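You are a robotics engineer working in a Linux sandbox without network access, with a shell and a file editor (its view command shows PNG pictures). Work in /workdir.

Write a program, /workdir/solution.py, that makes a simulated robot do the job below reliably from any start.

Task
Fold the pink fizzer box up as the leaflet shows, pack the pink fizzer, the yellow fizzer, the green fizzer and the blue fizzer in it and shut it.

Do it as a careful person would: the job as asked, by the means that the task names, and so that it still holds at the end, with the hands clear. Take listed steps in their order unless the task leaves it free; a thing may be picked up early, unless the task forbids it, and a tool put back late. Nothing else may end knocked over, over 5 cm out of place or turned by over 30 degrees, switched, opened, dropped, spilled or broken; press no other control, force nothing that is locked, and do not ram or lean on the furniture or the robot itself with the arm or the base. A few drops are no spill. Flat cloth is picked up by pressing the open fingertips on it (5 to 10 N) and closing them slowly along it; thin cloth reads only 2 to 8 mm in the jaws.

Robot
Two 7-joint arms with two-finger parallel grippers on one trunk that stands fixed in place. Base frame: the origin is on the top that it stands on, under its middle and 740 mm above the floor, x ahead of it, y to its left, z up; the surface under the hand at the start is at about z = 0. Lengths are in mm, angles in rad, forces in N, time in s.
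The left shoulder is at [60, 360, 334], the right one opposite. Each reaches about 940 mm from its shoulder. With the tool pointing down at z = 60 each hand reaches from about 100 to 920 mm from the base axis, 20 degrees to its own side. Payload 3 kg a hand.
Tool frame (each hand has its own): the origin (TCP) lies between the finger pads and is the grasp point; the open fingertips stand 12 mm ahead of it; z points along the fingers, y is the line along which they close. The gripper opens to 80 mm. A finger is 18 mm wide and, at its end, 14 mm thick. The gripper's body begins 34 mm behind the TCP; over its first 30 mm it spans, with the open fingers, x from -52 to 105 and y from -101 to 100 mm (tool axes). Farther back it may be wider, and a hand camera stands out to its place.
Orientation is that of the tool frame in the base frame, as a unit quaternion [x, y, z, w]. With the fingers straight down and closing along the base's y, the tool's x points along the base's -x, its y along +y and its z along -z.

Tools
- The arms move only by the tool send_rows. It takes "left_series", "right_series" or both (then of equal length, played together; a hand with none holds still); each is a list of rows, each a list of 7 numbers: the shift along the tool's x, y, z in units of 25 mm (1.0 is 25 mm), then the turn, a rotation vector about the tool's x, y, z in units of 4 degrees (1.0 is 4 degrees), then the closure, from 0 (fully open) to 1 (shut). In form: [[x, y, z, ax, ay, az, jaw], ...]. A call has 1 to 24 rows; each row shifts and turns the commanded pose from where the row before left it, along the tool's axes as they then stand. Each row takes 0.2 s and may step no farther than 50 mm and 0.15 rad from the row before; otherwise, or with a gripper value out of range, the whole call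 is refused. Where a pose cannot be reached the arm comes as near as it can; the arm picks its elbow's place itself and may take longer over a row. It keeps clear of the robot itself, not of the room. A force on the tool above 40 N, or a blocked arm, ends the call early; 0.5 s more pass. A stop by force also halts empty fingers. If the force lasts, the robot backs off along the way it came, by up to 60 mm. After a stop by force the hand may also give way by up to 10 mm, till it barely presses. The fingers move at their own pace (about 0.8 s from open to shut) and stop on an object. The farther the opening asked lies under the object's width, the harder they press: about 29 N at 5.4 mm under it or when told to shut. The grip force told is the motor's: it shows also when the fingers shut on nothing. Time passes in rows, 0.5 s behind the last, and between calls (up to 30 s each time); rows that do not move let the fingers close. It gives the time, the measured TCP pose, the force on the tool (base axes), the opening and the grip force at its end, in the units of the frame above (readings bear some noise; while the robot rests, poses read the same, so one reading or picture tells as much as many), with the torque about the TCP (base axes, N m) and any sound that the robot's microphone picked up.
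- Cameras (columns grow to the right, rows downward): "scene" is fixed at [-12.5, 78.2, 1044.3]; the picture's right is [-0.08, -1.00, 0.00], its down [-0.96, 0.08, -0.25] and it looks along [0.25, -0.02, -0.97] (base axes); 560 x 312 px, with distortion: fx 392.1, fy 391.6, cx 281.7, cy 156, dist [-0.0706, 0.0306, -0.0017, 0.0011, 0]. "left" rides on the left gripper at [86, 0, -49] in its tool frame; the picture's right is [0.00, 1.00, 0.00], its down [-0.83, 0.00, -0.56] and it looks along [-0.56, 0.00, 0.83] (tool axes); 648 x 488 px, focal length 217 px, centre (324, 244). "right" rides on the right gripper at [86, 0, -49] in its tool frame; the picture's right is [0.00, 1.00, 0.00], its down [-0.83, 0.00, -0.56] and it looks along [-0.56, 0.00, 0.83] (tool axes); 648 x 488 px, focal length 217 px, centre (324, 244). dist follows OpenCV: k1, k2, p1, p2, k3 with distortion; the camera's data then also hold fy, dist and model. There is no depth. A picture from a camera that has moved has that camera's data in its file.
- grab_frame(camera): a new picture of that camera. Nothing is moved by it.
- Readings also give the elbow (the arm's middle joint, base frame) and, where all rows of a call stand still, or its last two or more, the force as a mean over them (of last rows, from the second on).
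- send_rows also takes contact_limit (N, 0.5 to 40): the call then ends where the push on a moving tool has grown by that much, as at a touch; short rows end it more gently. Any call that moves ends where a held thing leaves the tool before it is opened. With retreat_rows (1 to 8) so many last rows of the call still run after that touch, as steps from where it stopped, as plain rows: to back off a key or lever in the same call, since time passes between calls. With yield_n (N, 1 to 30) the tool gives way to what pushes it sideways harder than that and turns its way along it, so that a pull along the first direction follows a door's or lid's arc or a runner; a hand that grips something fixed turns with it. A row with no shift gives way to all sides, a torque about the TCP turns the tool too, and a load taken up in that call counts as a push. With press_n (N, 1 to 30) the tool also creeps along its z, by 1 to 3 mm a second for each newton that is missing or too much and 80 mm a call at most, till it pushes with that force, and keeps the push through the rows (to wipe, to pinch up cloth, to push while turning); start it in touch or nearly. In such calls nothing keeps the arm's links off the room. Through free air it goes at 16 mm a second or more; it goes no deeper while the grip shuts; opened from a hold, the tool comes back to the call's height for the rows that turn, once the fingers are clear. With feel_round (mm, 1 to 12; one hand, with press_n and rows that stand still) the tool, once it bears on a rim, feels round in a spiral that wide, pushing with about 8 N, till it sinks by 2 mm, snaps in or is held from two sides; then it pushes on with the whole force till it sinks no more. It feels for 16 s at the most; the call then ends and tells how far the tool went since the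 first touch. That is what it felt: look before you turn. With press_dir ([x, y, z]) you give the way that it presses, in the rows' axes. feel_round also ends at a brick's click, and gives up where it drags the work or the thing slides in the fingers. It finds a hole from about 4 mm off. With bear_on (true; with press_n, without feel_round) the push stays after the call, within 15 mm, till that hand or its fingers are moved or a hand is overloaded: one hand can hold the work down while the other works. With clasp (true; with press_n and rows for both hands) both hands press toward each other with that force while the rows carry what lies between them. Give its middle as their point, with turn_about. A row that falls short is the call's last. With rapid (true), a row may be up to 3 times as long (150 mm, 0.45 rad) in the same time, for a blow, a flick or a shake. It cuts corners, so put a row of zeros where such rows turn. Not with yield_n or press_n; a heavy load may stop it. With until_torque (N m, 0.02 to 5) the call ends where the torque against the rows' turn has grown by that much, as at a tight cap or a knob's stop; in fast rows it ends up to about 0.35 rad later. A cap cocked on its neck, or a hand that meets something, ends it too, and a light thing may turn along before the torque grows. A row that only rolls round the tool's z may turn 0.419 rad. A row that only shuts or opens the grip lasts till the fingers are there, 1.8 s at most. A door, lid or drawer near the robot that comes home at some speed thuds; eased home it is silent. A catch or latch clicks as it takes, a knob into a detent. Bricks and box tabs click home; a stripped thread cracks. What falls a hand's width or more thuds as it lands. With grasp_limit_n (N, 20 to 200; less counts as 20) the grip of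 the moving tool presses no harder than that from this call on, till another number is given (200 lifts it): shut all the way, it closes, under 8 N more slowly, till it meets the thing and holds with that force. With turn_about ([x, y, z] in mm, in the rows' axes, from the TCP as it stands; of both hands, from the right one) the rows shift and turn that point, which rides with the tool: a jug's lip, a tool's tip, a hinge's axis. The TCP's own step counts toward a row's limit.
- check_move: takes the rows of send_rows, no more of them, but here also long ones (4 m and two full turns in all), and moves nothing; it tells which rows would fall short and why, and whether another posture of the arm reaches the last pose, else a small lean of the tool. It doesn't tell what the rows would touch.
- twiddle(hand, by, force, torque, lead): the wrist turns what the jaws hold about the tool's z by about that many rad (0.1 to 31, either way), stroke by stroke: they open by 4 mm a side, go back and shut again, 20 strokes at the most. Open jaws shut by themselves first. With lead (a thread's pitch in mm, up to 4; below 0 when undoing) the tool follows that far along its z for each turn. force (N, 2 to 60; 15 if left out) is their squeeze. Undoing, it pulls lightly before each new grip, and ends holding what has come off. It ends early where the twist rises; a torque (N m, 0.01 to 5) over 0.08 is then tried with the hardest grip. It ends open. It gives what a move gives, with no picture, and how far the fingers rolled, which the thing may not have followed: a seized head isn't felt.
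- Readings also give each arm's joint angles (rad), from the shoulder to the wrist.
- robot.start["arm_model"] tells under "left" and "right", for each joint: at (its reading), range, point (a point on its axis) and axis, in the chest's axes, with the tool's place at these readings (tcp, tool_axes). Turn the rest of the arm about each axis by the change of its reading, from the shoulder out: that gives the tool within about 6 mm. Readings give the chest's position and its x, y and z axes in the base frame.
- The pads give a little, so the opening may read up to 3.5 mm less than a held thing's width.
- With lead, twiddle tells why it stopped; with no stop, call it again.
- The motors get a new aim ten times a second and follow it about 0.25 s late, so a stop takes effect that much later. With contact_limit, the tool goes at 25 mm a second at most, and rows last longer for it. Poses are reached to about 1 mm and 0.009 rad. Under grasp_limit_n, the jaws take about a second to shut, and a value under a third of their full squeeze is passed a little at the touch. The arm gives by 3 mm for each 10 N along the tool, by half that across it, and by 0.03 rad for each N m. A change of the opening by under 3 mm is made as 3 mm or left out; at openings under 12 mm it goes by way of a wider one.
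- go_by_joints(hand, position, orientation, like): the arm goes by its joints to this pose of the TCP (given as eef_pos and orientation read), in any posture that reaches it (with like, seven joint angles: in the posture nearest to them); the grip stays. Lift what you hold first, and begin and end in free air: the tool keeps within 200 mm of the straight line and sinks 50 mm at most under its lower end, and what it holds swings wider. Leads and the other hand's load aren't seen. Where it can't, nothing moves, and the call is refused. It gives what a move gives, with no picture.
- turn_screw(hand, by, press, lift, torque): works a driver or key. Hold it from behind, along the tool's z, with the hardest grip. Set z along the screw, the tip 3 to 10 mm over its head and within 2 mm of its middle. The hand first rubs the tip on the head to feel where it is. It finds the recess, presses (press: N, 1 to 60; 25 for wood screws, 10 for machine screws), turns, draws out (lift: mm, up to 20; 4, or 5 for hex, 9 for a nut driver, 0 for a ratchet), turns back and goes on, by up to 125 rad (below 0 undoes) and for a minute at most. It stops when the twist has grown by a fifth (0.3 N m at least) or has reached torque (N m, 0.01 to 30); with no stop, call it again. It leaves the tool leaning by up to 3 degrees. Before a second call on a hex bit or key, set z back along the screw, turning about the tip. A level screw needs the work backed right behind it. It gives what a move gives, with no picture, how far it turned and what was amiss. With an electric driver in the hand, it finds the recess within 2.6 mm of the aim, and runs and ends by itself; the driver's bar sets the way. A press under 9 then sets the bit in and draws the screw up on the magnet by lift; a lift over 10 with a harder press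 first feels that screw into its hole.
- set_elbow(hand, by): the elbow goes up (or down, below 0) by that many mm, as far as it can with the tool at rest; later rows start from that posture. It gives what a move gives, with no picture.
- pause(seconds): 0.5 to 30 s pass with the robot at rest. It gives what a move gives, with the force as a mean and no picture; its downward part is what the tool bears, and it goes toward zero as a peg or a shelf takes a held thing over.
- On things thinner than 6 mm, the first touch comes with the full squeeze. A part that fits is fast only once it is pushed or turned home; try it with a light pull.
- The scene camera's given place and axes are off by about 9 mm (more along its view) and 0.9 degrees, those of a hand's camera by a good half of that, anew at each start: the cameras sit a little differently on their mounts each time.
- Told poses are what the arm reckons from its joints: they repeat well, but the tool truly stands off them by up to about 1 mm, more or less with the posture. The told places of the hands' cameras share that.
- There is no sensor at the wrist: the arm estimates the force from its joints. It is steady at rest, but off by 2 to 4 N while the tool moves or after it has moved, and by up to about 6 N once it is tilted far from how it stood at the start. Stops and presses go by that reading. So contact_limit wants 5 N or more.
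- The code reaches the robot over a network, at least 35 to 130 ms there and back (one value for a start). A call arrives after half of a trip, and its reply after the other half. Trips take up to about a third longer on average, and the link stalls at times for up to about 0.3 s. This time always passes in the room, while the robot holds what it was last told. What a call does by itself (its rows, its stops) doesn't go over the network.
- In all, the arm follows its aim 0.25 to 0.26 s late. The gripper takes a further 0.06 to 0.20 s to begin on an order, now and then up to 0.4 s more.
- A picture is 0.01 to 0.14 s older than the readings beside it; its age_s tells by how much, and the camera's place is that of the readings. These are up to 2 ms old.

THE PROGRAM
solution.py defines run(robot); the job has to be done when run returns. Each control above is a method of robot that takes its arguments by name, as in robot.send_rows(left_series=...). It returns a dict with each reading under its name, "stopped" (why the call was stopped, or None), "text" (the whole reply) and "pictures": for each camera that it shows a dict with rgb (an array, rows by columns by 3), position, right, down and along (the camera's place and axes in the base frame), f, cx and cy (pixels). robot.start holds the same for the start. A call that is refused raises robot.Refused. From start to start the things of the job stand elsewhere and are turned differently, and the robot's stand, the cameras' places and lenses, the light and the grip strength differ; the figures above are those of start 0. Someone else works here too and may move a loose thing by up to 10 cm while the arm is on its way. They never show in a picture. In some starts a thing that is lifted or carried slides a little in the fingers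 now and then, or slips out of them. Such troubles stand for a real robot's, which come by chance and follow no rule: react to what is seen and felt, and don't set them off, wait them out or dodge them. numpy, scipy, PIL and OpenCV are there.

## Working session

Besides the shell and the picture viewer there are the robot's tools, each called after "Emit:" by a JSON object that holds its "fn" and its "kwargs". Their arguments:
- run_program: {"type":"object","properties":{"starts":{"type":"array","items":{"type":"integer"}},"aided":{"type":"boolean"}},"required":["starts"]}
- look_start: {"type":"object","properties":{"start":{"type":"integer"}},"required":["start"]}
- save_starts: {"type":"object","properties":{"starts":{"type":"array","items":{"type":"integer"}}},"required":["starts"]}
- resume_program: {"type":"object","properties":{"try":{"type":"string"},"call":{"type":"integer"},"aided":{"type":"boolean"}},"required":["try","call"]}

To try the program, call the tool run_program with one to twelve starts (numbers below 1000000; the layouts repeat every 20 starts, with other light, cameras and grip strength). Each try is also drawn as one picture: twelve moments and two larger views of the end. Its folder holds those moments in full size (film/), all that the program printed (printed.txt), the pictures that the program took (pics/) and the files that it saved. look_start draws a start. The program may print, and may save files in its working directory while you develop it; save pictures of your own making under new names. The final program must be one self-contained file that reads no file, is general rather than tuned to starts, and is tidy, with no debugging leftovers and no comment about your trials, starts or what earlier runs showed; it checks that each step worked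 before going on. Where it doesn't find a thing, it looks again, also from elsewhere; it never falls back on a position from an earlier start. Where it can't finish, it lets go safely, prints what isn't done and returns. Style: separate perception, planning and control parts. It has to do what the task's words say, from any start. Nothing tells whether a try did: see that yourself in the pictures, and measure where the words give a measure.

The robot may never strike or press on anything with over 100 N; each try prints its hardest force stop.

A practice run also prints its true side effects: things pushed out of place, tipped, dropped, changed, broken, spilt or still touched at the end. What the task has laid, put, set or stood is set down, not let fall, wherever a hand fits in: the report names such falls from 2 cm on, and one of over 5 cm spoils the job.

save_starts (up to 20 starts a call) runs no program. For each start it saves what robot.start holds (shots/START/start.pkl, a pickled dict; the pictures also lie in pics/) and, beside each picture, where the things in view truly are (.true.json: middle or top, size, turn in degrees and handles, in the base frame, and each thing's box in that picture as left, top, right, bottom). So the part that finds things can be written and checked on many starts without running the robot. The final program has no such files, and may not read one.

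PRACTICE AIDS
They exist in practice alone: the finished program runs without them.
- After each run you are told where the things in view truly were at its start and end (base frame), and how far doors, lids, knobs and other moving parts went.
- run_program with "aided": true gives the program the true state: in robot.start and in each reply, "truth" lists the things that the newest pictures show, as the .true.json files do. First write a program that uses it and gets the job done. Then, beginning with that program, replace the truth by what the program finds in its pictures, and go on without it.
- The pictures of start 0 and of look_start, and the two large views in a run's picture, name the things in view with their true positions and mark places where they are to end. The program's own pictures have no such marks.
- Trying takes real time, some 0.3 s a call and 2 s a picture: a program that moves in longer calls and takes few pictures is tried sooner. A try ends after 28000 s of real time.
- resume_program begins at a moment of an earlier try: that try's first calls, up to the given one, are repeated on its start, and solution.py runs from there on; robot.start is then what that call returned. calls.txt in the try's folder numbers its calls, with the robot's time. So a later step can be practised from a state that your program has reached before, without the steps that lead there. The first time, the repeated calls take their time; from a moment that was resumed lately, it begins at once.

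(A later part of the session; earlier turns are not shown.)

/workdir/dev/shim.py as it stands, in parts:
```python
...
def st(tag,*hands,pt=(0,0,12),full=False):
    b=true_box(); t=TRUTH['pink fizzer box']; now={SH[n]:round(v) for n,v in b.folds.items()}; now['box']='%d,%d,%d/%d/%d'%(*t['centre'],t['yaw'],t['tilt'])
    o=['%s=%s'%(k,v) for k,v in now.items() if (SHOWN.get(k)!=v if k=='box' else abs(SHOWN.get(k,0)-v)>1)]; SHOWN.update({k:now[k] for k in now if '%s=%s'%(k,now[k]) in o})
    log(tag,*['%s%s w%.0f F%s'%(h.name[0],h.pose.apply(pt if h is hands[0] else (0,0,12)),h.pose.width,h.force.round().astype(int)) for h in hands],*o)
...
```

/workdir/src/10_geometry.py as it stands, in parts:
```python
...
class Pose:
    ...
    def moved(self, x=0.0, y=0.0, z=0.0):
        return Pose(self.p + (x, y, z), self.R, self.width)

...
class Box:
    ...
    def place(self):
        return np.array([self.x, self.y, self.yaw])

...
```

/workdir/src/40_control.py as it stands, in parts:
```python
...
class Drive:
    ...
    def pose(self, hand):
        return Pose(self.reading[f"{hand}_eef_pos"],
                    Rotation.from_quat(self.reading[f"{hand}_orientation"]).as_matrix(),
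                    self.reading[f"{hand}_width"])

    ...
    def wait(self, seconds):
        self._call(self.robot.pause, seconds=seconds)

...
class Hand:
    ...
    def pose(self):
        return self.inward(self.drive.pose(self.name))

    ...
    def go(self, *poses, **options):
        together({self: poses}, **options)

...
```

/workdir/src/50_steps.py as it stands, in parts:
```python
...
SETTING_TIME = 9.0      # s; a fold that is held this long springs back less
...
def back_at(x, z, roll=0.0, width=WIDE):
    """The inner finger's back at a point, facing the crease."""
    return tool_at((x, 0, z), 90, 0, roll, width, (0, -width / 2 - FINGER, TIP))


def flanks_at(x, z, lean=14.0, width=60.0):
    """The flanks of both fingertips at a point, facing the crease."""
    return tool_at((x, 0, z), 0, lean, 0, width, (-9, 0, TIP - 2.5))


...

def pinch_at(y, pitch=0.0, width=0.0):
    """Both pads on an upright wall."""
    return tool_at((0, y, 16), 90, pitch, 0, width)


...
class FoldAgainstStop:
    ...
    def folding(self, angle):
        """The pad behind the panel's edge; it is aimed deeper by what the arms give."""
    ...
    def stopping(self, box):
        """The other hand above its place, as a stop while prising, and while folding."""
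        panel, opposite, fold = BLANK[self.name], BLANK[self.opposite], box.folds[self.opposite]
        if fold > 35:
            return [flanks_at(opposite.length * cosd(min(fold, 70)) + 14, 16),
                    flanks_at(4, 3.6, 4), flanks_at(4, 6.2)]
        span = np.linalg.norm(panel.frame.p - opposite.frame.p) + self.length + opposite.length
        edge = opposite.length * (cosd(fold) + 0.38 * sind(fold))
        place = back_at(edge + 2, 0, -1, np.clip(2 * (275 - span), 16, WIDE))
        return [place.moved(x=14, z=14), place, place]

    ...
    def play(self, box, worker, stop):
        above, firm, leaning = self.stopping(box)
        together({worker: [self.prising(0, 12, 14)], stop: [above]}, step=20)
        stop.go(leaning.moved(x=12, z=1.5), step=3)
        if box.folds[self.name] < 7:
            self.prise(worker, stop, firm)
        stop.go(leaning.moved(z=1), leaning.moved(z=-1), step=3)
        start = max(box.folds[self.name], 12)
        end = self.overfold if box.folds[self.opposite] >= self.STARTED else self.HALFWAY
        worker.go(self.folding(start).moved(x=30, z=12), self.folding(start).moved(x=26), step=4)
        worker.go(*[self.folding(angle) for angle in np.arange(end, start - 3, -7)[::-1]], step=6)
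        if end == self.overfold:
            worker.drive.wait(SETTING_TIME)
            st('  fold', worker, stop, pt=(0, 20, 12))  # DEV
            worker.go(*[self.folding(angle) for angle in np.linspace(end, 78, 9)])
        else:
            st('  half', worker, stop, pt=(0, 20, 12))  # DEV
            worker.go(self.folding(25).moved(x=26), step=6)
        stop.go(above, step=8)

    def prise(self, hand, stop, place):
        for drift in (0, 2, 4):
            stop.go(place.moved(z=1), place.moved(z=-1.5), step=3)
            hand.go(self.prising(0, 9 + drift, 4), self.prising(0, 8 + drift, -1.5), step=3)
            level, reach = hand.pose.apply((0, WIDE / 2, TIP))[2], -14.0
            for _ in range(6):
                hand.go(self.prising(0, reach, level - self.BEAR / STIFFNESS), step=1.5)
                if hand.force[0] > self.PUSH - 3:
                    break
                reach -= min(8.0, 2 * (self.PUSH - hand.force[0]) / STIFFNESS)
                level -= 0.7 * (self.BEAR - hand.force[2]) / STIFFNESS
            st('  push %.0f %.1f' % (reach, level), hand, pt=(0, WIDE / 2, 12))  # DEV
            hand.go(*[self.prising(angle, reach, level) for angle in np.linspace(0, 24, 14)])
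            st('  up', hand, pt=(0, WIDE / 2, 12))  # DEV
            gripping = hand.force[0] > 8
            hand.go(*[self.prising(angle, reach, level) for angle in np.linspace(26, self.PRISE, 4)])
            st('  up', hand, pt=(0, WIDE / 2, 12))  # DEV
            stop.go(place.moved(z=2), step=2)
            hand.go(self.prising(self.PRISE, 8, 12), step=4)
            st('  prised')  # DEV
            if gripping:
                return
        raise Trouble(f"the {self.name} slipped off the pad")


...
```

```bash
cd /workdir && python3 - <<'E'
s=open('src/50_steps.py').read()
def sub(a,b,new):
    global s
    i=s.index(a); j=s.index(b,i) if b else len(s)
    s=s[:i]+new+s[j:]
def rep(a,b):
    global s
    assert a in s,a
    s=s.replace(a,b)
rep("flanks_at(4, 3.6, 4), flanks_at(4, 6.2)]","flanks_at(4, 6.5, 4), flanks_at(4, 9)]")
rep("place = back_at(edge + 2, 0, -1,","place = back_at(edge + 2, -1.3 if fold < self.STARTED else 2, -1,\n                       ")
sub("        stop.go(leaning.moved(x=12, z=1.5), step=3)","    def prise",'''        if box.folds[self.name] < 7:
            self.prise(worker, stop, firm)
        set_down(stop, leaning)
        start = max(box.folds[self.name], 12)
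        end = self.overfold if box.folds[self.opposite] >= self.STARTED else self.HALFWAY
        arc = [self.folding(angle) for angle in np.arange(end, start - 3, -7)]
        worker.go(self.folding(start).moved(x=30, z=12), self.folding(start).moved(x=26), step=4)
        worker.go(*arc[::-1], step=6)
        if end == self.overfold:
            worker.drive.wait(SETTING_TIME)
        st('  fold', worker, stop, pt=(0, 20, 12))  # DEV
        worker.go(*arc[:len(arc) // 2], arc[len(arc) // 2].moved(x=15), step=12)
        stop.go(leaning.moved(z=5), leaning.moved(z=5), above)

''')
rep("            stop.go(place.moved(z=1), place.moved(z=-1.5), step=3)\n","            set_down(stop, place)\n")
rep("stop.go(place.moved(z=2), step=2)","stop.go(place.moved(z=3), step=2)")
rep('''def pinch_at(''','''def set_down(hand, pose):
    """Comes to a pose at the table from outside the blank, without scraping."""
    over = pose.moved(z=3)
    hand.go(over.moved(x=10, z=1), over, over, pose, step=3)


def pinch_at(''')
open('src/50_steps.py','w').write(s)
E
grep -n "def play(self, box, worker, stop)" -A44 src/50_steps.py | head -5; sh dev/rs f1 095_start13 443
```

```text
199:    def play(self, box, worker, stop):
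200-        above, firm, leaning = self.stopping(box)
201-        together({worker: [self.prising(0, 12, 14)], stop: [above]}, step=20)
202-        if box.folds[self.name] < 7:
203-            self.prise(worker, stop, firm)
```

Emit:
{"fn": "resume_program", "kwargs": {"try": "095_start13", "call": 443, "aided": true}}

```text
start 13: the program ran to its end; ended at 1065 s after 80 calls; force stops 1, the hardest at 40 N; side effects: none; picture: runs/096_start13/film.png
truly, at the start (base frame, mm): pink fizzer box middle [327.0, -59.0, 2.0], turned 171.0 degrees; pink fizzer middle [332.0, 333.0, 13.0], turned 94.0 degrees; pink fizzer box inside top [327.0, -61.0, 3.0], turned 171.0 degrees; yellow fizzer middle [327.0, 409.0, 13.0], turned 94.0 degrees; green fizzer middle [256.0, 328.0, 13.0], turned 94.0 degrees; blue fizzer middle [251.0, 404.0, 13.0], turned 94.0 degrees; fizzer box leaflet middle [599.0, 249.0, 133.0], turned -88.0 degrees; pink fizzer box left front ear middle [443.0, 22.0, 2.0], turned to -0.0 degrees (shut 90.0, open 0.0); pink fizzer box left side middle [429.0, -75.0, 2.0], turned to 0.0 degrees (shut 90.0, open 0.0); pink fizzer box inner wall middle [349.0, 84.0, 2.0], turned to 0.0 degrees (shut 90.0, open 0.0); pink fizzer box wall top middle [345.0, 60.0, 2.0], turned to -0.0 degrees (shut 90.0, open 0.0); pink fizzer box front wall middle [341.0, 35.0, 2.0], turned to -0.0 degrees (shut 90.0, open 0.0); fizzer tray middle [292.0, 368.0, 6.0], turned 94.0 degrees; pink fizzer box left back ear middle [414.0, -169.0, 2.0], turned to 0.0 degrees (shut 90.0, open 0.0); pink fizzer box right front ear middle [240.0, 53.0, 2.0], turned to -0.0 degrees (shut 90.0, open 0.0); pink fizzer box back wall middle [312.0, -154.0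, 2.0], turned to -0.0 degrees (shut 90.0, open 0.0)
truly, at the end (base frame, mm): pink fizzer middle [332.0, 333.0, 13.0], turned 94.0 degrees; pink fizzer box inside top [345.0, -64.0, 3.0], turned -168.0 degrees; green fizzer middle [256.0, 328.0, 13.0], turned 94.0 degrees; pink fizzer box wall top middle [330.0, 7.0, 45.0], turned to 85.5 degrees (shut 90.0, open 0.0); pink fizzer box back wall middle [360.0, -136.0, 23.0], turned to 87.0 degrees (shut 90.0, open 0.0); pink fizzer box front wall middle [329.0, 10.0, 23.0], turned to 89.3 degrees (shut 90.0, open 0.0); pink fizzer box lid middle [346.0, -70.0, 45.0], turned to 92.7 degrees (shut 90.0, open 0.0); pink fizzer box lid flap middle [331.0, -1.0, 28.0], turned to 86.7 degrees (shut 90.0, open 0.0); pink fizzer box inner wall middle [330.0, 3.0, 24.0], turned to 93.5 degrees (shut 90.0, open 0.0); pink fizzer box left side middle [424.0, -46.0, 23.0], turned to 89.9 degrees (shut 90.0, open 0.0); pink fizzer box right lid wing middle [271.0, -83.0, 29.0], turned to 93.8 degrees (shut 90.0, open 0.0); pink fizzer box right side middle [264.0, -80.0, 23.0], turned to 89.4 degrees (shut 90.0, open 0.0); fizzer box leaflet middle [599.0, 249.0, 133.0], turned -88.0 degrees; purple t-shirt middle [626.0, -372.0, 31.0], its own corners (two of the hem, then the upper outer ends) [[594.0, -383.0, 9.0], [620.0, -390.0, 1.0], [684.0, -458.0, 1.0], [599.0, -272.0, 2.0]], the middle of its top edge [670.0, -355.0, 2.0], 21% lying open; fizzer tray middle [292.0, 368.0, 6.0], turned 94.0 degrees
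truly, parts that move: pink fizzer box left front ear turns from 90 (shut) to 0 (open) degrees: -0 at the start, -0 to -0 on the way, -0 at the end; pink fizzer box left side turns from 90 (shut) to 0 (open) degrees: 0 at the start, 0 to 90 on the way, 89.9 at the end; pink fizzer box inner wall turns from 90 (shut) to 0 (open) degrees: 0 at the start, 0 to 93.5 on the way, 93.5 at the end; pink fizzer box wall top turns from 90 (shut) to 0 (open) degrees: -0 at the start, -0 to 85.6 on the way, 85.5 at the end; pink fizzer box front wall turns from 90 (shut) to 0 (open) degrees: -0 at the start, -0 to 90.1 on the way, 89.3 at the end; pink fizzer box left back ear turns from 90 (shut) to 0 (open) degrees: 0 at the start, 0 to 90.4 on the way, 89.5 at the end; pink fizzer box right front ear turns from 90 (shut) to 0 (open) degrees: -0 at the start, -0 to 89.5 on the way, 89.5 at the end; pink fizzer box back wall turns from 90 (shut) to 0 (open) degrees: -0 at the start, -2.1 to 90.6 on the way, 87 at the end
```

```bash
cd /workdir && sh dev/lgs "dragged|  up |  push |prised|held thing"
```

```text
#### runs/096_start13
look t=903 n=3 fw=89 wt=86 iw=94 fl=60 Rs=89 RFe=90 RBe=89 Rw=94 Ls=90 LFe=90 LBe=90 Lw=91 box=223,-252,2/-71/0
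== dragging the box to where the arms have room 7.2s [-144.   72.  -48.]
   cast lc
look t=933 n=18
== raising the back wall 0.0s 
   cast ra la
  raised r[ -8.2  91.6 145.3] w80 F[-2 -2  0] l[ 0.4  9.6 16.1] w3 F[ 3  2 -3] bw=81 lid=22
look t=979 n=38 bw=40 lid=10 box=246,-93,2/-119/0
== dragging the box to where the arms have room 10.9s [-73.5  73.5 -49. ]
   cast la
look t=1011 n=53
== shutting the lid 0.1s 
   cast rc la
  held l[-10.  -99.4  49.6] w80 F[ 2  0 15]
  over r[-23.4  -0.4  84.2] w80 F[ 0 -3  0] l[ -9.9 -99.4  49.5] w80 F[ 3  0 16] bw=91 lid=46
  cupped r[-32.9  -0.1  55.8] w80 F[ 0 -3  3] l[ 45.1 -99.4 101. ] w80 F[ 2  0 -2] lid=64 box=345,-59,1/-166/0
  flap r[-35.5  -0.   54.5] w80 F[ 3 -2 -1] l[ -9.5 -99.5  62.2] w80 F[ 6  2 -1] lid=71 fl=114 box=345,-63,2/-168/0
  flap r[-38.1   0.2  52.6] w80 F[ 2 -3  1] l[-10.4 -99.3  55.4] w80 F[ 4  1 -3] fl=120 box=345,-61,2/-168/0
  flap r[-39.5   0.6  50. ] w79 F[ 4 -2  4] l[-10.4 -99.2  50.1] w80 F[ 5  1 -3] lid=77 fl=130
  in r[-36.3  -0.5  47.5] w80 F[-2 -2  0] l[ 15.7 -99.2  54. ] w80 F[ 1  0 -3] bw=86 lid=84 fl=91 box=344,-61,2/-168/0
  gape5 r[-38.1  -0.6  44.4] w80 F[ 6 -1  0] l[  9.3 -99.1  27.3] w80 F[ 6  1 -2] bw=91 fl=94 box=345,-64,2/-168/0
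  gape0 r[-38.4  -0.4  41.1] w80 F[6 0 3] l[  9.3 -99.   27.5] w80 F[ 7  1 -4] lid=90 fl=91
  gape-4 r[-39.1  -0.3  39.8] w80 F[ 5 -2  7] l[  9.5 -99.3  27.7] w80 F[ 7  0 -3] lid=92 fl=88
  free r[-28.4  -0.1  58.1] w80 F[-1 -2  0] l[ 26.4 -99.5  34.3] w80 F[ 2  2 -3] bw=87 box=344,-63,2/-168/0
look t=1065 n=80
```

```bash
cd /workdir && ls && wc -l src/* dev/* && cat src/10_geometry.py
```

```text
__pycache__
dev
pics
runs
shots
solution.py
src
start0
w
   316 src/10_geometry.py
   285 src/30_planning.py
   127 src/40_control.py
   476 src/50_steps.py
    83 src/60_job.py
    29 dev/base0.py
    74 dev/base1.py
    56 dev/coll.py
    25 dev/e1.py
    31 dev/e2.py
    20 dev/e3.py
    24 dev/e4.py
    21 dev/e5.py
    16 dev/e6.py
    32 dev/e7.py
    17 dev/e8.py
    31 dev/e9.py
    26 dev/env.py
    12 dev/f0.py
     9 dev/f1.py
     2 dev/f2.py
    23 dev/f3.py
     8 dev/gaps.py
    23 dev/hv.py
    38 dev/kin.py
    22 dev/kin0.py
    25 dev/lay.py
     1 dev/lg
     1 dev/lgs
     1 dev/mk
    16 dev/mont.py
    84 dev/ops1.py
    77 dev/ops2.py
     6 dev/pre.py
     7 dev/rs
    52 dev/shim.py
    27 dev/shut2.py
     7 dev/t.py
     5 dev/tail.py
    17 dev/viz.py
  2152 total
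"""Fold the pink fizzer box, pack the four fizzers in it and shut it.

Lengths are in mm, forces in N and angles in degrees; only joint angles are in rad.
The parts of this file: geometry, perception, planning, control, the steps and the job.
"""
import itertools
from contextlib import suppress
from dataclasses import dataclass, field, replace

import cv2
import numpy as np
from scipy import ndimage
from scipy.optimize import least_squares
from scipy.spatial import cKDTree
from scipy.spatial.transform import Rotation

# ======================================================================================
# Geometry: poses, the robot's arms and the box's blank
# ======================================================================================

HANDS = ("left", "right")
OTHER = {"left": "right", "right": "left"}
OWN_SIDE = {"left": 1, "right": -1}
UP = np.array([0.0, 0.0, 1.0])
TIP = 12.0          # how far the fingertips stand ahead of the TCP
FINGER = 14.0       # a fingertip's thickness
WIDE = 80.0         # the gripper's full opening


def cosd(angle):
    return np.cos(np.radians(angle))


def sind(angle):
    return np.sin(np.radians(angle))


def wrap(angle):
    return (angle + 180) % 360 - 180


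def heading(azimuth):
    return np.array([cosd(azimuth), sind(azimuth), 0.0])


def turn(axis, angle):
    return cv2.Rodrigues(np.radians(angle) * np.asarray(axis, float))[0]


class Pose:
    """A frame. As an aim for a hand it may also name the gripper's opening."""

    def __init__(self, p=(0, 0, 0), R=np.eye(3), width=None):
        self.p, self.R, self.width = np.array(p, float), R, width

    def __matmul__(self, other):
        return Pose(self.apply(other.p), self.R @ other.R, other.width)

    def apply(self, points):
        return np.asarray(points, float) @ self.R.T + self.p

    def inverse(self):
        return Pose(-self.R.T @ self.p, self.R.T)

    def moved(self, x=0.0, y=0.0, z=0.0):
        return Pose(self.p + (x, y, z), self.R, self.width)

    def raised_to(self, z):
        return self.moved(z=max(0.0, z - self.p[2]))

    def opened(self, width):
        return Pose(self.p, self.R, width)


def on_table(x, y, yaw):
    return Pose((x, y, 0), turn(UP, yaw))


def tool_at(point, camera=0.0, pitch=0.0, roll=0.0, width=None, touch=(0, 0, TIP)):
    """The pose that puts the tool's point `touch` at `point`, fingers down.

    The camera stands toward the azimuth `camera`; the hand leans toward its camera by
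    `pitch` and toward the tool's +y by `roll`.
    """
    R = (turn(UP, camera - 180) @ turn((0, 1, 0), -pitch) @ turn((1, 0, 0), -roll)
         @ np.diag([-1.0, 1.0, -1.0]))
    return Pose(np.asarray(point, float) - R @ touch, R, width)


def _beads(link, start, end, radius, count):
    return [(link, centre, radius) for centre in np.linspace(start, end, count)]


class Arm:
    """Kinematics of one arm, and its shape as a string of spheres."""

    UPPER, FORE, ELBOW, WRIST, REACH = 316.0, 384.0, 82.5, 88.0, 207.0
    OFFSETS = np.array([(0, 0, 0), (0, 0, 0), (0, 0, UPPER), (ELBOW, 0, 0),
                        (-ELBOW, 0, FORE), (0, 0, 0), (-WRIST, 0, REACH)])
    LINKS = (_beads(0, (0, -72, 0), (0, 72, 0), 66, 3)
             + _beads(2, (0, 0, -245), (0, 0, -80), 60, 4)
             + _beads(3, (0, -55, 0), (0, 55, 0), 60, 3)
             + _beads(4, (0, 0, -300), (0, 0, -220), 60, 3)
             + _beads(4, (0, 40, -180), (0, 40, -180), 48, 1)
             + _beads(4, (0, 75, -130), (0, 85, -60), 34, 3)
             + _beads(4, (0, 50, 0), (0, 80, 0), 52, 2)
             + _beads(5, (0, 0, 0), (-40, 0, 0), 50, 2)
             + _beads(5, (-88, 0, -36), (-88, 0, 64), 46, 4))
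    HAND = (_beads(6, (0, -62, -122), (0, -62, -122), 34, 1)
            + _beads(6, (0, -72, -60), (0, 72, -60), 31, 7)
            + _beads(6, (0, -78, -80), (0, 78, -80), 26, 7)
            + _beads(6, (-38, 0, -52), (-38, 0, -72), 22, 2)
            + _beads(6, (93, 0, -60), (93, 0, -60), 22, 1)
            + _beads(6, (45, 0, -82), (70, 0, -72), 10, 3)
            + _beads(6, (0, -47, -10), (0, 47, -10), 14, 2))
    RADII = np.array([radius for _, _, radius in LINKS + HAND])

    def __init__(self, hand, start):
        model = start["arm_model"][hand]
        self.shoulder = np.add(start["chest position"], model["point"][0])
        self.limits = np.array(model["range"], float)
        self.mirror = -OWN_SIDE[hand]
        self.signs = np.array([self.mirror, 1] * 3 + [self.mirror], float)
        self.beads = [np.reshape([centre for i, centre, _ in self.LINKS + self.HAND if i == link], (-1, 3))
                      * (1, self.mirror, 1) for link in range(7)]

    def margin(self, postures):
        """How far each posture stays from the nearest joint limit."""
        return np.minimum(postures - self.limits[:, 0], self.limits[:, 1] - postures).min(-1)

    def frames(self, postures):
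        """The origin and the axes of each link; the last origin is the TCP."""
        q = np.asarray(postures, float) * self.signs
        cos, sin = np.cos(q)[..., None], np.sin(q)[..., None]
        origin, R, frames = self.shoulder, np.zeros((*q.shape[:-1], 3, 3)) + np.eye(3), []
        for i, offset in enumerate(self.OFFSETS):
            origin, c, s = origin + R @ offset, cos[..., i, :], sin[..., i, :]
            x, y, z = np.moveaxis(R, -1, 0)
            R = np.stack((c * x - s * z, y, s * x + c * z) if i % 2 else
                         (c * x + s * y, c * y - s * x, z), -1)
            frames.append((origin, R))
        return frames

    def spheres(self, postures):
        """The centres of the arm's spheres for each posture."""
        return np.concatenate([origin[..., None, :] + beads @ np.swapaxes(R, -1, -2)
                               for beads, (origin, R) in zip(self.beads, self.frames(postures))], -2)

    def follow(self, postures, shift, spin=np.zeros(3)):
        """The postures after the tool has shifted and turned, with the least joint motion."""
        count = 2 + int(max(np.abs(shift).max() / 50, np.abs(spin).max() / 0.25))
        frames = self.frames(postures)
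        start, start_R = frames[-1]
        for part in np.r_[1:count + 1, count] / count:
            origins = np.stack([origin for origin, _ in frames], -2)
            axes = np.stack([R[..., 2 - i % 2] for i, (_, R) in enumerate(frames)], -2)
            tcp, R = frames[-1]
            jacobian = np.concatenate([np.cross(axes, tcp[:, None] - origins) / 1000, axes], -1)
            goal_R = Rotation.from_rotvec(part * spin).as_matrix() @ start_R
            error = np.c_[(start + part * shift - tcp) / 1000, np.cross(R, goal_R, axis=1).sum(2) / 2]
            weights = np.linalg.solve(np.swapaxes(jacobian, 1, 2) @ jacobian + 1e-4 * np.eye(6),
                                      error[..., None])
            postures = postures + (jacobian @ weights)[..., 0] * self.signs
            frames = self.frames(postures)
        return postures

    def postures(self, pose, samples=120):
        """All postures that reach a pose, sampled along the last joint's range."""
        q7 = np.linspace(*self.limits[6], samples) * self.signs[6]
        tool = pose.R[:, 2]
        aside = np.outer(np.cos(q7), pose.R[:, 0]) - np.outer(np.sin(q7), pose.R[:, 1])
        axis6 = np.cross(tool, aside)
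        wrist = pose.p - self.REACH * tool + self.WRIST * aside - self.shoulder
        span = np.linalg.norm(wrist, axis=1)
        ray = wrist / span[:, None]
        upper, fore = np.hypot(self.ELBOW, (self.UPPER, self.FORE))
        kinks = np.arctan2(self.ELBOW, (self.UPPER, self.FORE))

        def between(a, b, axis):
            return np.arctan2((np.cross(a, b) * axis).sum(1), (a * b).sum(1))

        found = []
        with np.errstate(invalid="ignore"):
            q4 = kinks.sum() + np.arccos((span**2 - upper**2 - fore**2) / (2 * upper * fore))
            bend = q4 - np.arctan2(self.ELBOW + fore * np.sin(q4 - kinks[1]),
                                   self.UPPER + fore * np.cos(q4 - kinks[1]))
            along, across = ray @ tool, -(ray * aside).sum(1)
            for wrist_sign, shoulder_sign in itertools.product((1, -1), repeat=2):
                q6 = np.arctan2(across, along) + wrist_sign * np.arccos(
                    np.cos(bend) / np.hypot(along, across))
                q6 = (q6 + 1.5) % (2 * np.pi) - 1.5
                axis5 = np.outer(np.cos(q6), tool) - np.sin(q6)[:, None] * aside
                axis4 = np.cross(ray, axis5) / np.sin(bend)[:, None]
                axis3 = (np.cos(q4)[:, None] * axis5
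                         - np.sin(q4)[:, None] * np.cross(axis4, axis5))
                q2 = shoulder_sign * np.arccos(axis3[:, 2])
                q1 = np.arctan2(shoulder_sign * axis3[:, 1], shoulder_sign * axis3[:, 0])
                axis2 = np.c_[-np.sin(q1), np.cos(q1), 0 * q1]
                found.append(np.c_[q1, q2, between(axis2, axis4, axis3), q4,
                                   between(axis4, axis6, axis5), q6, q7] * self.signs)
            found = np.vstack(found)
            return found[self.margin(found) > 0]


def _ring(centre, radius):
    return [centre + radius * heading(azimuth) for azimuth in range(0, 360, 20)]


# Surface points of the camera mast (its foot, its bar and its pole) and of the arms' columns.
TRUNK = np.vstack([_ring((0, 0, z), 46) for z in (0, 20, 40)]
                  + [list(itertools.product(range(-120, 81, 10), (-23, 0, 23), (88, 105)))]
                  + [_ring((15 - 0.2 * z, 0, z), 20) for z in range(105, 700, 20)]
                  + [_ring((x, 360 * side, z), radius) for side in (1, -1) for x, z, radius in
                     [(40, 0, 100)] + [(60, z, 80 if z < 100 else 70) for z in range(0, 220, 30)]])

CARD = 3.0          # the card's thickness
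HEIGHT = 46.0       # the folded box's height


@dataclass(frozen=True)
class Panel:
    """A panel of the flat blank: x runs across it, y from the base toward the lid."""

    parent: str
    crease: tuple       # a point of the crease that joins it to its parent
    azimuth: float      # the way in which it reaches out from that crease
    outline: np.ndarray

    @property
    def frame(self):
        """On the table under the crease, with x along the flat panel."""
        return on_table(*self.crease, self.azimuth)

    @property
    def length(self):
        return ((self.outline - self.crease) @ heading(self.azimuth)[:2]).max()


def _blank():
    def across(half):
        return np.array(half + [(-x, y) for x, y in half[::-1]], float)

    panels = {
        "base": Panel("", (0, 0), 0, across([(81.5, -74), (81.5, 74)])),
        "front wall": Panel("base", (0, -74), -90, across([(82, -117), (82, -74)])),
        "wall top": Panel("front wall", (0, -117), -90, across([(79, -124), (79, -117)])),
        "inner wall": Panel("wall top", (0, -124), -90, across([(78, -167), (78, -124)])),
        "back wall": Panel("base", (0, 74), 90, across([(82, 74), (82, 117)])),
        "lid": Panel("back wall", (0, 117), 90, across([(77, 117), (77, 255)])),
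        "lid flap": Panel("lid", (0, 255), 90, across([(71, 255), (60, 290)])),
    }
    for word, sign in (("right", 1), ("left", -1)):
        side, outward = f"{word} side", 90 - 90 * sign
        for name, parent, crease, azimuth, outline in (
            ("side", "base", (81.5, 0), outward,
             [(81.5, -71), (125, -71), (125, 71), (81.5, 71)]),
            ("front ear", side, (103, -70.7), -90,
             [(84, -128), (114, -128), (123, -109), (123, -70.7), (84, -70.7)]),
            ("back ear", side, (103, 70.7), 90,
             [(84, 70.7), (123, 70.7), (123, 102), (114, 121), (84, 121)]),
            ("lid wing", "lid", (77, 198), outward,
             [(77, 122), (80, 122), (112, 162), (112, 235), (100, 249), (77, 249)]),
        ):
            panels[f"{word} {name}"] = Panel(parent, (sign * crease[0], crease[1]), azimuth,
                                             (np.array(outline, float) * (sign, 1))[::sign])
    return panels


BLANK = _blank()
CREASES = tuple(name for name, panel in BLANK.items() if panel.parent)


@dataclass(frozen=True)
class Box:
    """Where the box's base lies, and how far each crease is folded."""

    x: float
    y: float
    yaw: float
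    folds: dict = field(default_factory=lambda: dict.fromkeys(CREASES, 0.0))

    @property
    def frame(self):
        return on_table(self.x, self.y, self.yaw)

    @property
    def place(self):
        return np.array([self.x, self.y, self.yaw])

    def placed(self, place):
        return Box(*place, self.folds)

    def folded(self, folds):
        return replace(self, folds={**self.folds, **folds})

    def placements(self):
        """For each panel, the map from the flat blank to the base frame."""
        placed = {"base": self.frame}
        for name in CREASES:
            panel = BLANK[name]
            pivot = np.array([*panel.crease, CARD / 2])
            R = turn(heading(panel.azimuth - 90), self.folds[name])
            placed[name] = placed[panel.parent] @ Pose(pivot - R @ pivot, R)
        return placed

    def edge_points(self, spacing):
        """Points all along the panels' edges, in the base frame."""
        points = []
        for name, placement in self.placements().items():
            corners = np.pad(BLANK[name].outline, ((0, 0), (0, 1)), constant_values=CARD / 2)
            for a, b in zip(corners, np.roll(corners, -1, 0)):
                count = int(np.linalg.norm(b - a) / spacing) + 1
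                points.append(placement.apply(np.linspace(a, b, count, endpoint=False)))
        return np.vstack(points)
```

```bash
cd /workdir && cat src/30_planning.py
```

```text
# ======================================================================================
# Planning: which hand does what and in which posture, and where the box should lie
# ======================================================================================

TRAVEL_HEIGHT = 250.0
WATCH = {"left": tool_at((350, 130, TRAVEL_HEIGHT), 90, -15),
         "right": tool_at((400, -220, TRAVEL_HEIGHT), -90, -15)}
ASIDE = {hand: tool_at((330, 330 * side, 400), 90 * side) for hand, side in OWN_SIDE.items()}


class Trouble(Exception):
    """A step could not be planned or did not go as planned."""


def manners(spins=(0, 180), leans=(0,)):
    """Ways of holding the hand, turned and leant about its fingertips, that do the same work."""
    return [Pose((0, 0, TIP - 6.5 * abs(sind(lean))), turn(UP, spin) @ turn((0, 1, 0), lean))
            @ Pose((0, 0, -TIP)) for spin in spins for lean in leans]


def held(pose, manner):
    return (pose @ manner).opened(pose.width)


def entry_over(hand, pose):
    """Where a hand travels to before it comes down to a pose."""
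    if pose.p[2] >= TRAVEL_HEIGHT:
        return pose
    return pose.raised_to(TRAVEL_HEIGHT).moved(y=25 * OWN_SIDE[hand])


@dataclass
class Role:
    """One hand's part in a step: its key poses, in a frame that is fixed to the box."""

    frame: Pose
    keys: list
    manners: list = field(default_factory=manners)
    hand_gap: float = 10.0      # how near this hand may come to the other hand


@dataclass
class Course:
    """One way for one arm to play a role."""

    hand: str
    manner: Pose
    entry: Pose
    posture: np.ndarray     # at the entry
    spheres: np.ndarray     # by pose: the entry, halfway down, then the role's keys
    merit: float


def goals_of(cast):
    return {course.hand: (course.entry, course.posture) for course in cast}


def arm_gaps(first, second, hand_gap=np.inf):
    """The least gap between two arms for each pair of their sphere sets.

    The two hands themselves don't count as long as they stay `hand_gap` apart.
    """
    a, b = first.reshape(-1, 3), second.reshape(-1, 3)
    squares = (a * a).sum(1)[:, None] + (b * b).sum(1) - 2 * a @ b.T
    count, links = len(Arm.RADII), len(Arm.LINKS)
    gaps = np.sqrt(np.abs(squares)).reshape(-1, count, len(b) // count, count)
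    gaps -= (Arm.RADII[:, None] + Arm.RADII)[:, None]
    hands = gaps[:, links:, :, links:]
    hands[hands > hand_gap] = np.inf
    return gaps.min(1).min(-1).reshape(first.shape[:-2] + second.shape[:-2])


class Planner:
    def __init__(self, start):
        self.arms = {hand: Arm(hand, start) for hand in HANDS}
        self.watching = {hand: self.easy_posture(hand, WATCH[hand]) for hand in HANDS}
        self.aside = {hand: self.easy_posture(hand, ASIDE[hand]) for hand in HANDS}
        self.set_obstacles(np.zeros((0, 3)))

    def set_obstacles(self, points):
        """Takes the surface points of all that must not be touched; adds the trunk."""
        self.obstacles = cKDTree(np.vstack([points, TRUNK]))
        self.idle = {hand: [course for pose in (WATCH, ASIDE)
                            for course in self.courses(hand, [pose[hand]], [Pose()])] for hand in HANDS}

    def clearance(self, spheres):
        distance = self.obstacles.query(spheres, distance_upper_bound=120)[0]
        return (distance - Arm.RADII).min(-1)

    def courses(self, hand, keys, choices, spare=0):
        """The best ways for an arm to go through these poses, in any of these manners."""
        arm, entry = self.arms[hand], entry_over(hand, keys[0])
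        starts = []
        for manner in choices:
            q = arm.postures(held(entry, manner), 90)
            q = q[(abs(q[:, 0] - 0.8) < 1.7) & (abs(q[:, 2]) < 1.3) & (abs(q[:, 4]) < 1.75)
                  & (arm.margin(q) > 0.22 + 0.02 * spare)]
            starts += [(manner, posture) for posture in q[::1 + len(q) // 8]]
        if not starts:
            return []
        poses = [entry, Pose((entry.p + keys[0].p) / 2, entry.R)] + keys
        offsets = np.array([manner.p for manner, _ in starts])
        track = [np.array([posture for _, posture in starts])]
        for a, b in zip(poses, poses[1:]):
            track.append(arm.follow(track[-1], b.apply(offsets) - a.apply(offsets),
                                    Rotation.from_matrix(b.R @ a.R.T).as_rotvec()))
        track = np.array(track)
        spheres = arm.spheres(track).astype(np.float32)
        margin, room = arm.margin(track).min(0), self.clearance(spheres).min(0)
        heights = (spheres[..., 2] - Arm.RADII).min(0)
        good = ((margin > 0.12 + 0.04 * spare) & (room > 8 + 6 * spare)
                & (abs(np.diff(track, axis=0)).max((0, 2)) < 1.6) & (track[..., 3].min(0) > 0.85)
                & (heights[:, :len(Arm.LINKS)].min(1) > 55) & (heights[:, :-2].min(1) > 5))
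        merit = (100 * np.minimum(margin, 0.4) + 0.6 * np.minimum(room, 40)
                 - 8 * abs(track[..., [2, 4]]).max(0).sum(1))
        return [Course(hand, manner, held(entry, manner), posture, spheres[:, i], merit[i])
                for i, (manner, posture) in enumerate(starts) if good[i]]

    def cast(self, frame, roles, spare=0):
        """Gives each role a hand and a posture. Returns the two hands' courses, or None.

        The higher `spare`, the more room has to be left to spare.
        """
        casts, hand_gap = [], min(role.hand_gap for role in roles)
        keys = [[frame @ role.frame @ key for key in role.keys] for role in roles]
        for hand in HANDS:
            if len(roles) > 1 and (keys[0][0].p[1] - keys[1][0].p[1]) * OWN_SIDE[hand] < -140:
                continue
            firsts = self.courses(hand, keys[0], roles[0].manners, spare)
            seconds = firsts and (self.idle[OTHER[hand]] if len(roles) == 1 else
                                  self.courses(OTHER[hand], keys[1], roles[1].manners, spare))
            if not seconds:
                continue
            a, b = (np.array([course.spheres for course in courses]) for courses in (firsts, seconds))
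            gaps = np.min([arm_gaps(a[:, i], b[:, i], hand_gap) for i in (0, 1, 2, -1)], 0)
            merit = np.add.outer(*([course.merit for course in courses] for courses in (firsts, seconds)))
            hope = np.where(gaps < 12 + 8 * spare, -np.inf, merit + np.minimum(gaps, 70))
            for index in np.argsort(-hope, None)[:min(12, np.isfinite(hope).sum())]:
                i, j = np.unravel_index(index, hope.shape)
                gap = min(gaps[i, j], arm_gaps(a[i, 2:], b[j, 2:], hand_gap).min())
                if gap >= 12 + 8 * spare:
                    casts.append((merit[i, j] + min(gap, 70), (firsts[i], seconds[j])))
        for _, cast in sorted(casts, key=lambda entry: -entry[0])[:4]:
            if self.route(self.watching, goals_of(cast))[1] > 3:
                return cast
        return None

    def way_up(self, now, rises):
        """The shifts by which the hands best rise by so much, away from all that is near."""
        sideways = np.array([0 * UP] + [length * heading(azimuth) for length in (35, 80)
                                        for azimuth in range(0, 360, 45)])
        shifts = {hand: sideways * (rises[hand] > 0) + rises[hand] * UP for hand in HANDS}
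        postures = {hand: np.tile(now[hand], (len(sideways), 1)) for hand in HANDS}
        merit = -0.1 * np.add.outer(*[np.linalg.norm(sideways, axis=1)] * 2)
        for _ in range(4):
            spheres, room = [], []
            for hand, arm in self.arms.items():
                postures[hand] = arm.follow(postures[hand], shifts[hand] / 4)
                spheres.append(arm.spheres(postures[hand]))
                room.append(np.minimum(self.clearance(spheres[-1]), 200 * arm.margin(postures[hand])))
            least = np.minimum(arm_gaps(*spheres), np.minimum.outer(*room))
            merit -= 0.1 * np.maximum(0, 35 - least) ** 2
        best = np.unravel_index(merit.argmax(), merit.shape)
        return {hand: shifts[hand][i] for hand, i in zip(HANDS, best)}

    def easy_posture(self, hand, pose):
        """The posture for a pose in free air with the elbow upright."""
        q = self.arms[hand].postures(pose, 300)
        q = q[(abs(q[:, 0] - 0.8) < 1.9) & (self.arms[hand].margin(q) > 0.22)]
        if not len(q):
            raise Trouble("a pose is out of reach")
        return q[np.argmin(abs(q[:, 2]) + 0.3 * abs(q[:, 4]))]

    def route(self, now, goals, barred=()):
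        """Orders the joint moves to `goals` (hand: pose and posture), stepping aside if need be.

        The first move is to none of the `barred` poses. Returns the moves and the least gap.
        """
        direct = [(hand, *goal) for hand, goal in goals.items()]
        aside = [(hand, ASIDE[hand], self.aside[hand]) for hand in goals]
        best = (), -np.inf
        for count in range(len(aside) + 1):
            for first, then in itertools.product(itertools.permutations(aside, count),
                                                 itertools.permutations(direct)):
                state, least = dict(now), -np.inf if (first + then)[0][1] in barred else np.inf
                for hand, _, posture in first + then:
                    swept = self.arms[hand].spheres(np.linspace(state[hand], posture, 16)[1:])
                    still = self.arms[OTHER[hand]].spheres(state[OTHER[hand]])
                    least = min(least, arm_gaps(swept, still).min(), self.clearance(swept).min())
                    state[hand] = posture
                if least > best[1]:
                    best = first + then, least
            if best[1] > 8:
                break
        return best


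class Floor:
    """The room that the blank has on the table, by its place (x, y, yaw)."""

    LOW, CELL, SHAPE = np.array([-200, -800, 0]), np.array([10, 10, 5]), (110, 170, 72)
    MARGIN = 22.0

    def __init__(self, obstacles, box):
        taken = np.zeros(self.SHAPE[:2], bool)
        cells = self.cells(obstacles[obstacles[:, 2] < 70])
        taken[cells[:2]] = True
        distance = ndimage.distance_transform_edt(~taken) * self.CELL[0]
        distance = np.pad(distance, 32)
        points = replace(box, x=0, y=0, yaw=0).edge_points(25)
        self.room = np.zeros(self.SHAPE, np.float32)
        for k in range(self.SHAPE[2]):
            shifts = np.unique(np.rint(points @ turn(UP, 5 * k)[:2].T / 10).astype(int) + 32, axis=0)
            self.room[..., k] = np.min([distance[i:i + self.SHAPE[0], j:j + self.SHAPE[1]]
                                        for i, j in shifts], 0)

    def cells(self, places):
        i, j, k = np.moveaxis(np.rint((places - self.LOW) / self.CELL).astype(int), -1, 0)
        return i.clip(0, self.SHAPE[0] - 1), j.clip(0, self.SHAPE[1] - 1), k % self.SHAPE[2]

    def explore(self, place, ways, allowed, depth=5):
        """Searches breadth first where the blank gets by sliding along parts of the ways.

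        `ways` holds shifts in the blank's own frame, by way and stride; `allowed` tells which
        of them can be made first. Returns the places, how many slides each takes, and the
        way and stride of its first slide.
        """
        places, firsts, found = np.array([place], float), None, []
        seen = np.zeros(np.array(self.SHAPE) // 2, bool)
        for count in range(1, depth + 1):
            x, y, yaw = places.T[..., None, None]
            ends = np.stack([x + cosd(yaw) * ways[..., 0] - sind(yaw) * ways[..., 1],
                             y + sind(yaw) * ways[..., 0] + cosd(yaw) * ways[..., 1],
                             yaw + ways[..., 2]], -1)
            least = np.minimum(self.MARGIN, self.room[self.cells(places)])[:, None, None]
            clear = np.minimum.accumulate(self.room[self.cells(ends)] >= least, -1)
            clear &= (abs(ends[..., 0] - 360) < 160) & (abs(ends[..., 1]) < 330)
            origin, way, stride = np.nonzero(clear & allowed if count == 1 else clear)
            order = np.argsort(stride, kind="stable")
            places = ends[origin, way, stride][order]
            firsts = (np.c_[way, stride] if count == 1 else firsts[origin])[order]
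            cells = np.ravel_multi_index(np.array(self.cells(places)) // 2, seen.shape)
            cells, index = np.unique(cells, return_index=True)
            index = index[~seen.flat[cells]]
            seen.flat[cells] = True
            places, firsts = places[index], firsts[index]
            found.append((places, np.full(len(places), count), firsts))
        return map(np.concatenate, zip(*found))


def apart(places, place):
    """How far places (x, y, yaw) of the box are from one, a degree counting as 3 mm."""
    shift = np.asarray(places, float) - place
    return np.hypot(np.hypot(shift[..., 0], shift[..., 1]), 3 * wrap(shift[..., 2]))


def plan_slide(planner, box, steps, slides, spare):
    """The first slide toward a place where the arms have room for one of the steps."""
    floor = Floor(planner.obstacles.data, box)
    ways = np.array([slide.way for slide in slides])
    allowed = np.ones(ways.shape[:2], bool)
    cramped = [box.place]
    for _ in range(25):
        places, counts, firsts = floor.explore(box.place, ways, allowed)
        cost = (70 * counts + 0.25 * apart(places, box.place)
                + np.min([apart(places, station) for station in steps[0].STATIONS], 0))
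        cost[floor.room[floor.cells(places)] < floor.MARGIN] = np.inf
        for i in np.argsort(cost)[:np.isfinite(cost).sum()]:
            if apart(cramped, places[i]).min() > 12 + 0.25 * len(cramped):
                there = box.placed(places[i])
                if any(planner.cast(there.frame, step.roles(there), spare) for step in steps):
                    break
                cramped.append(places[i])
        else:
            break
        way, stride = firsts[i]
        slide = replace(slides[way], way=ways[way, :stride + 1])
        cast = planner.cast(box.frame, slide.roles(box))
        log('   slide',way,stride,'to',places[i],'in',counts[i],'tested',len(cramped),bool(cast))  # DEV
        if cast:
            return slide
        allowed[way, stride // 2:] = False
    raise Trouble("no place was found where the arms have room")
```

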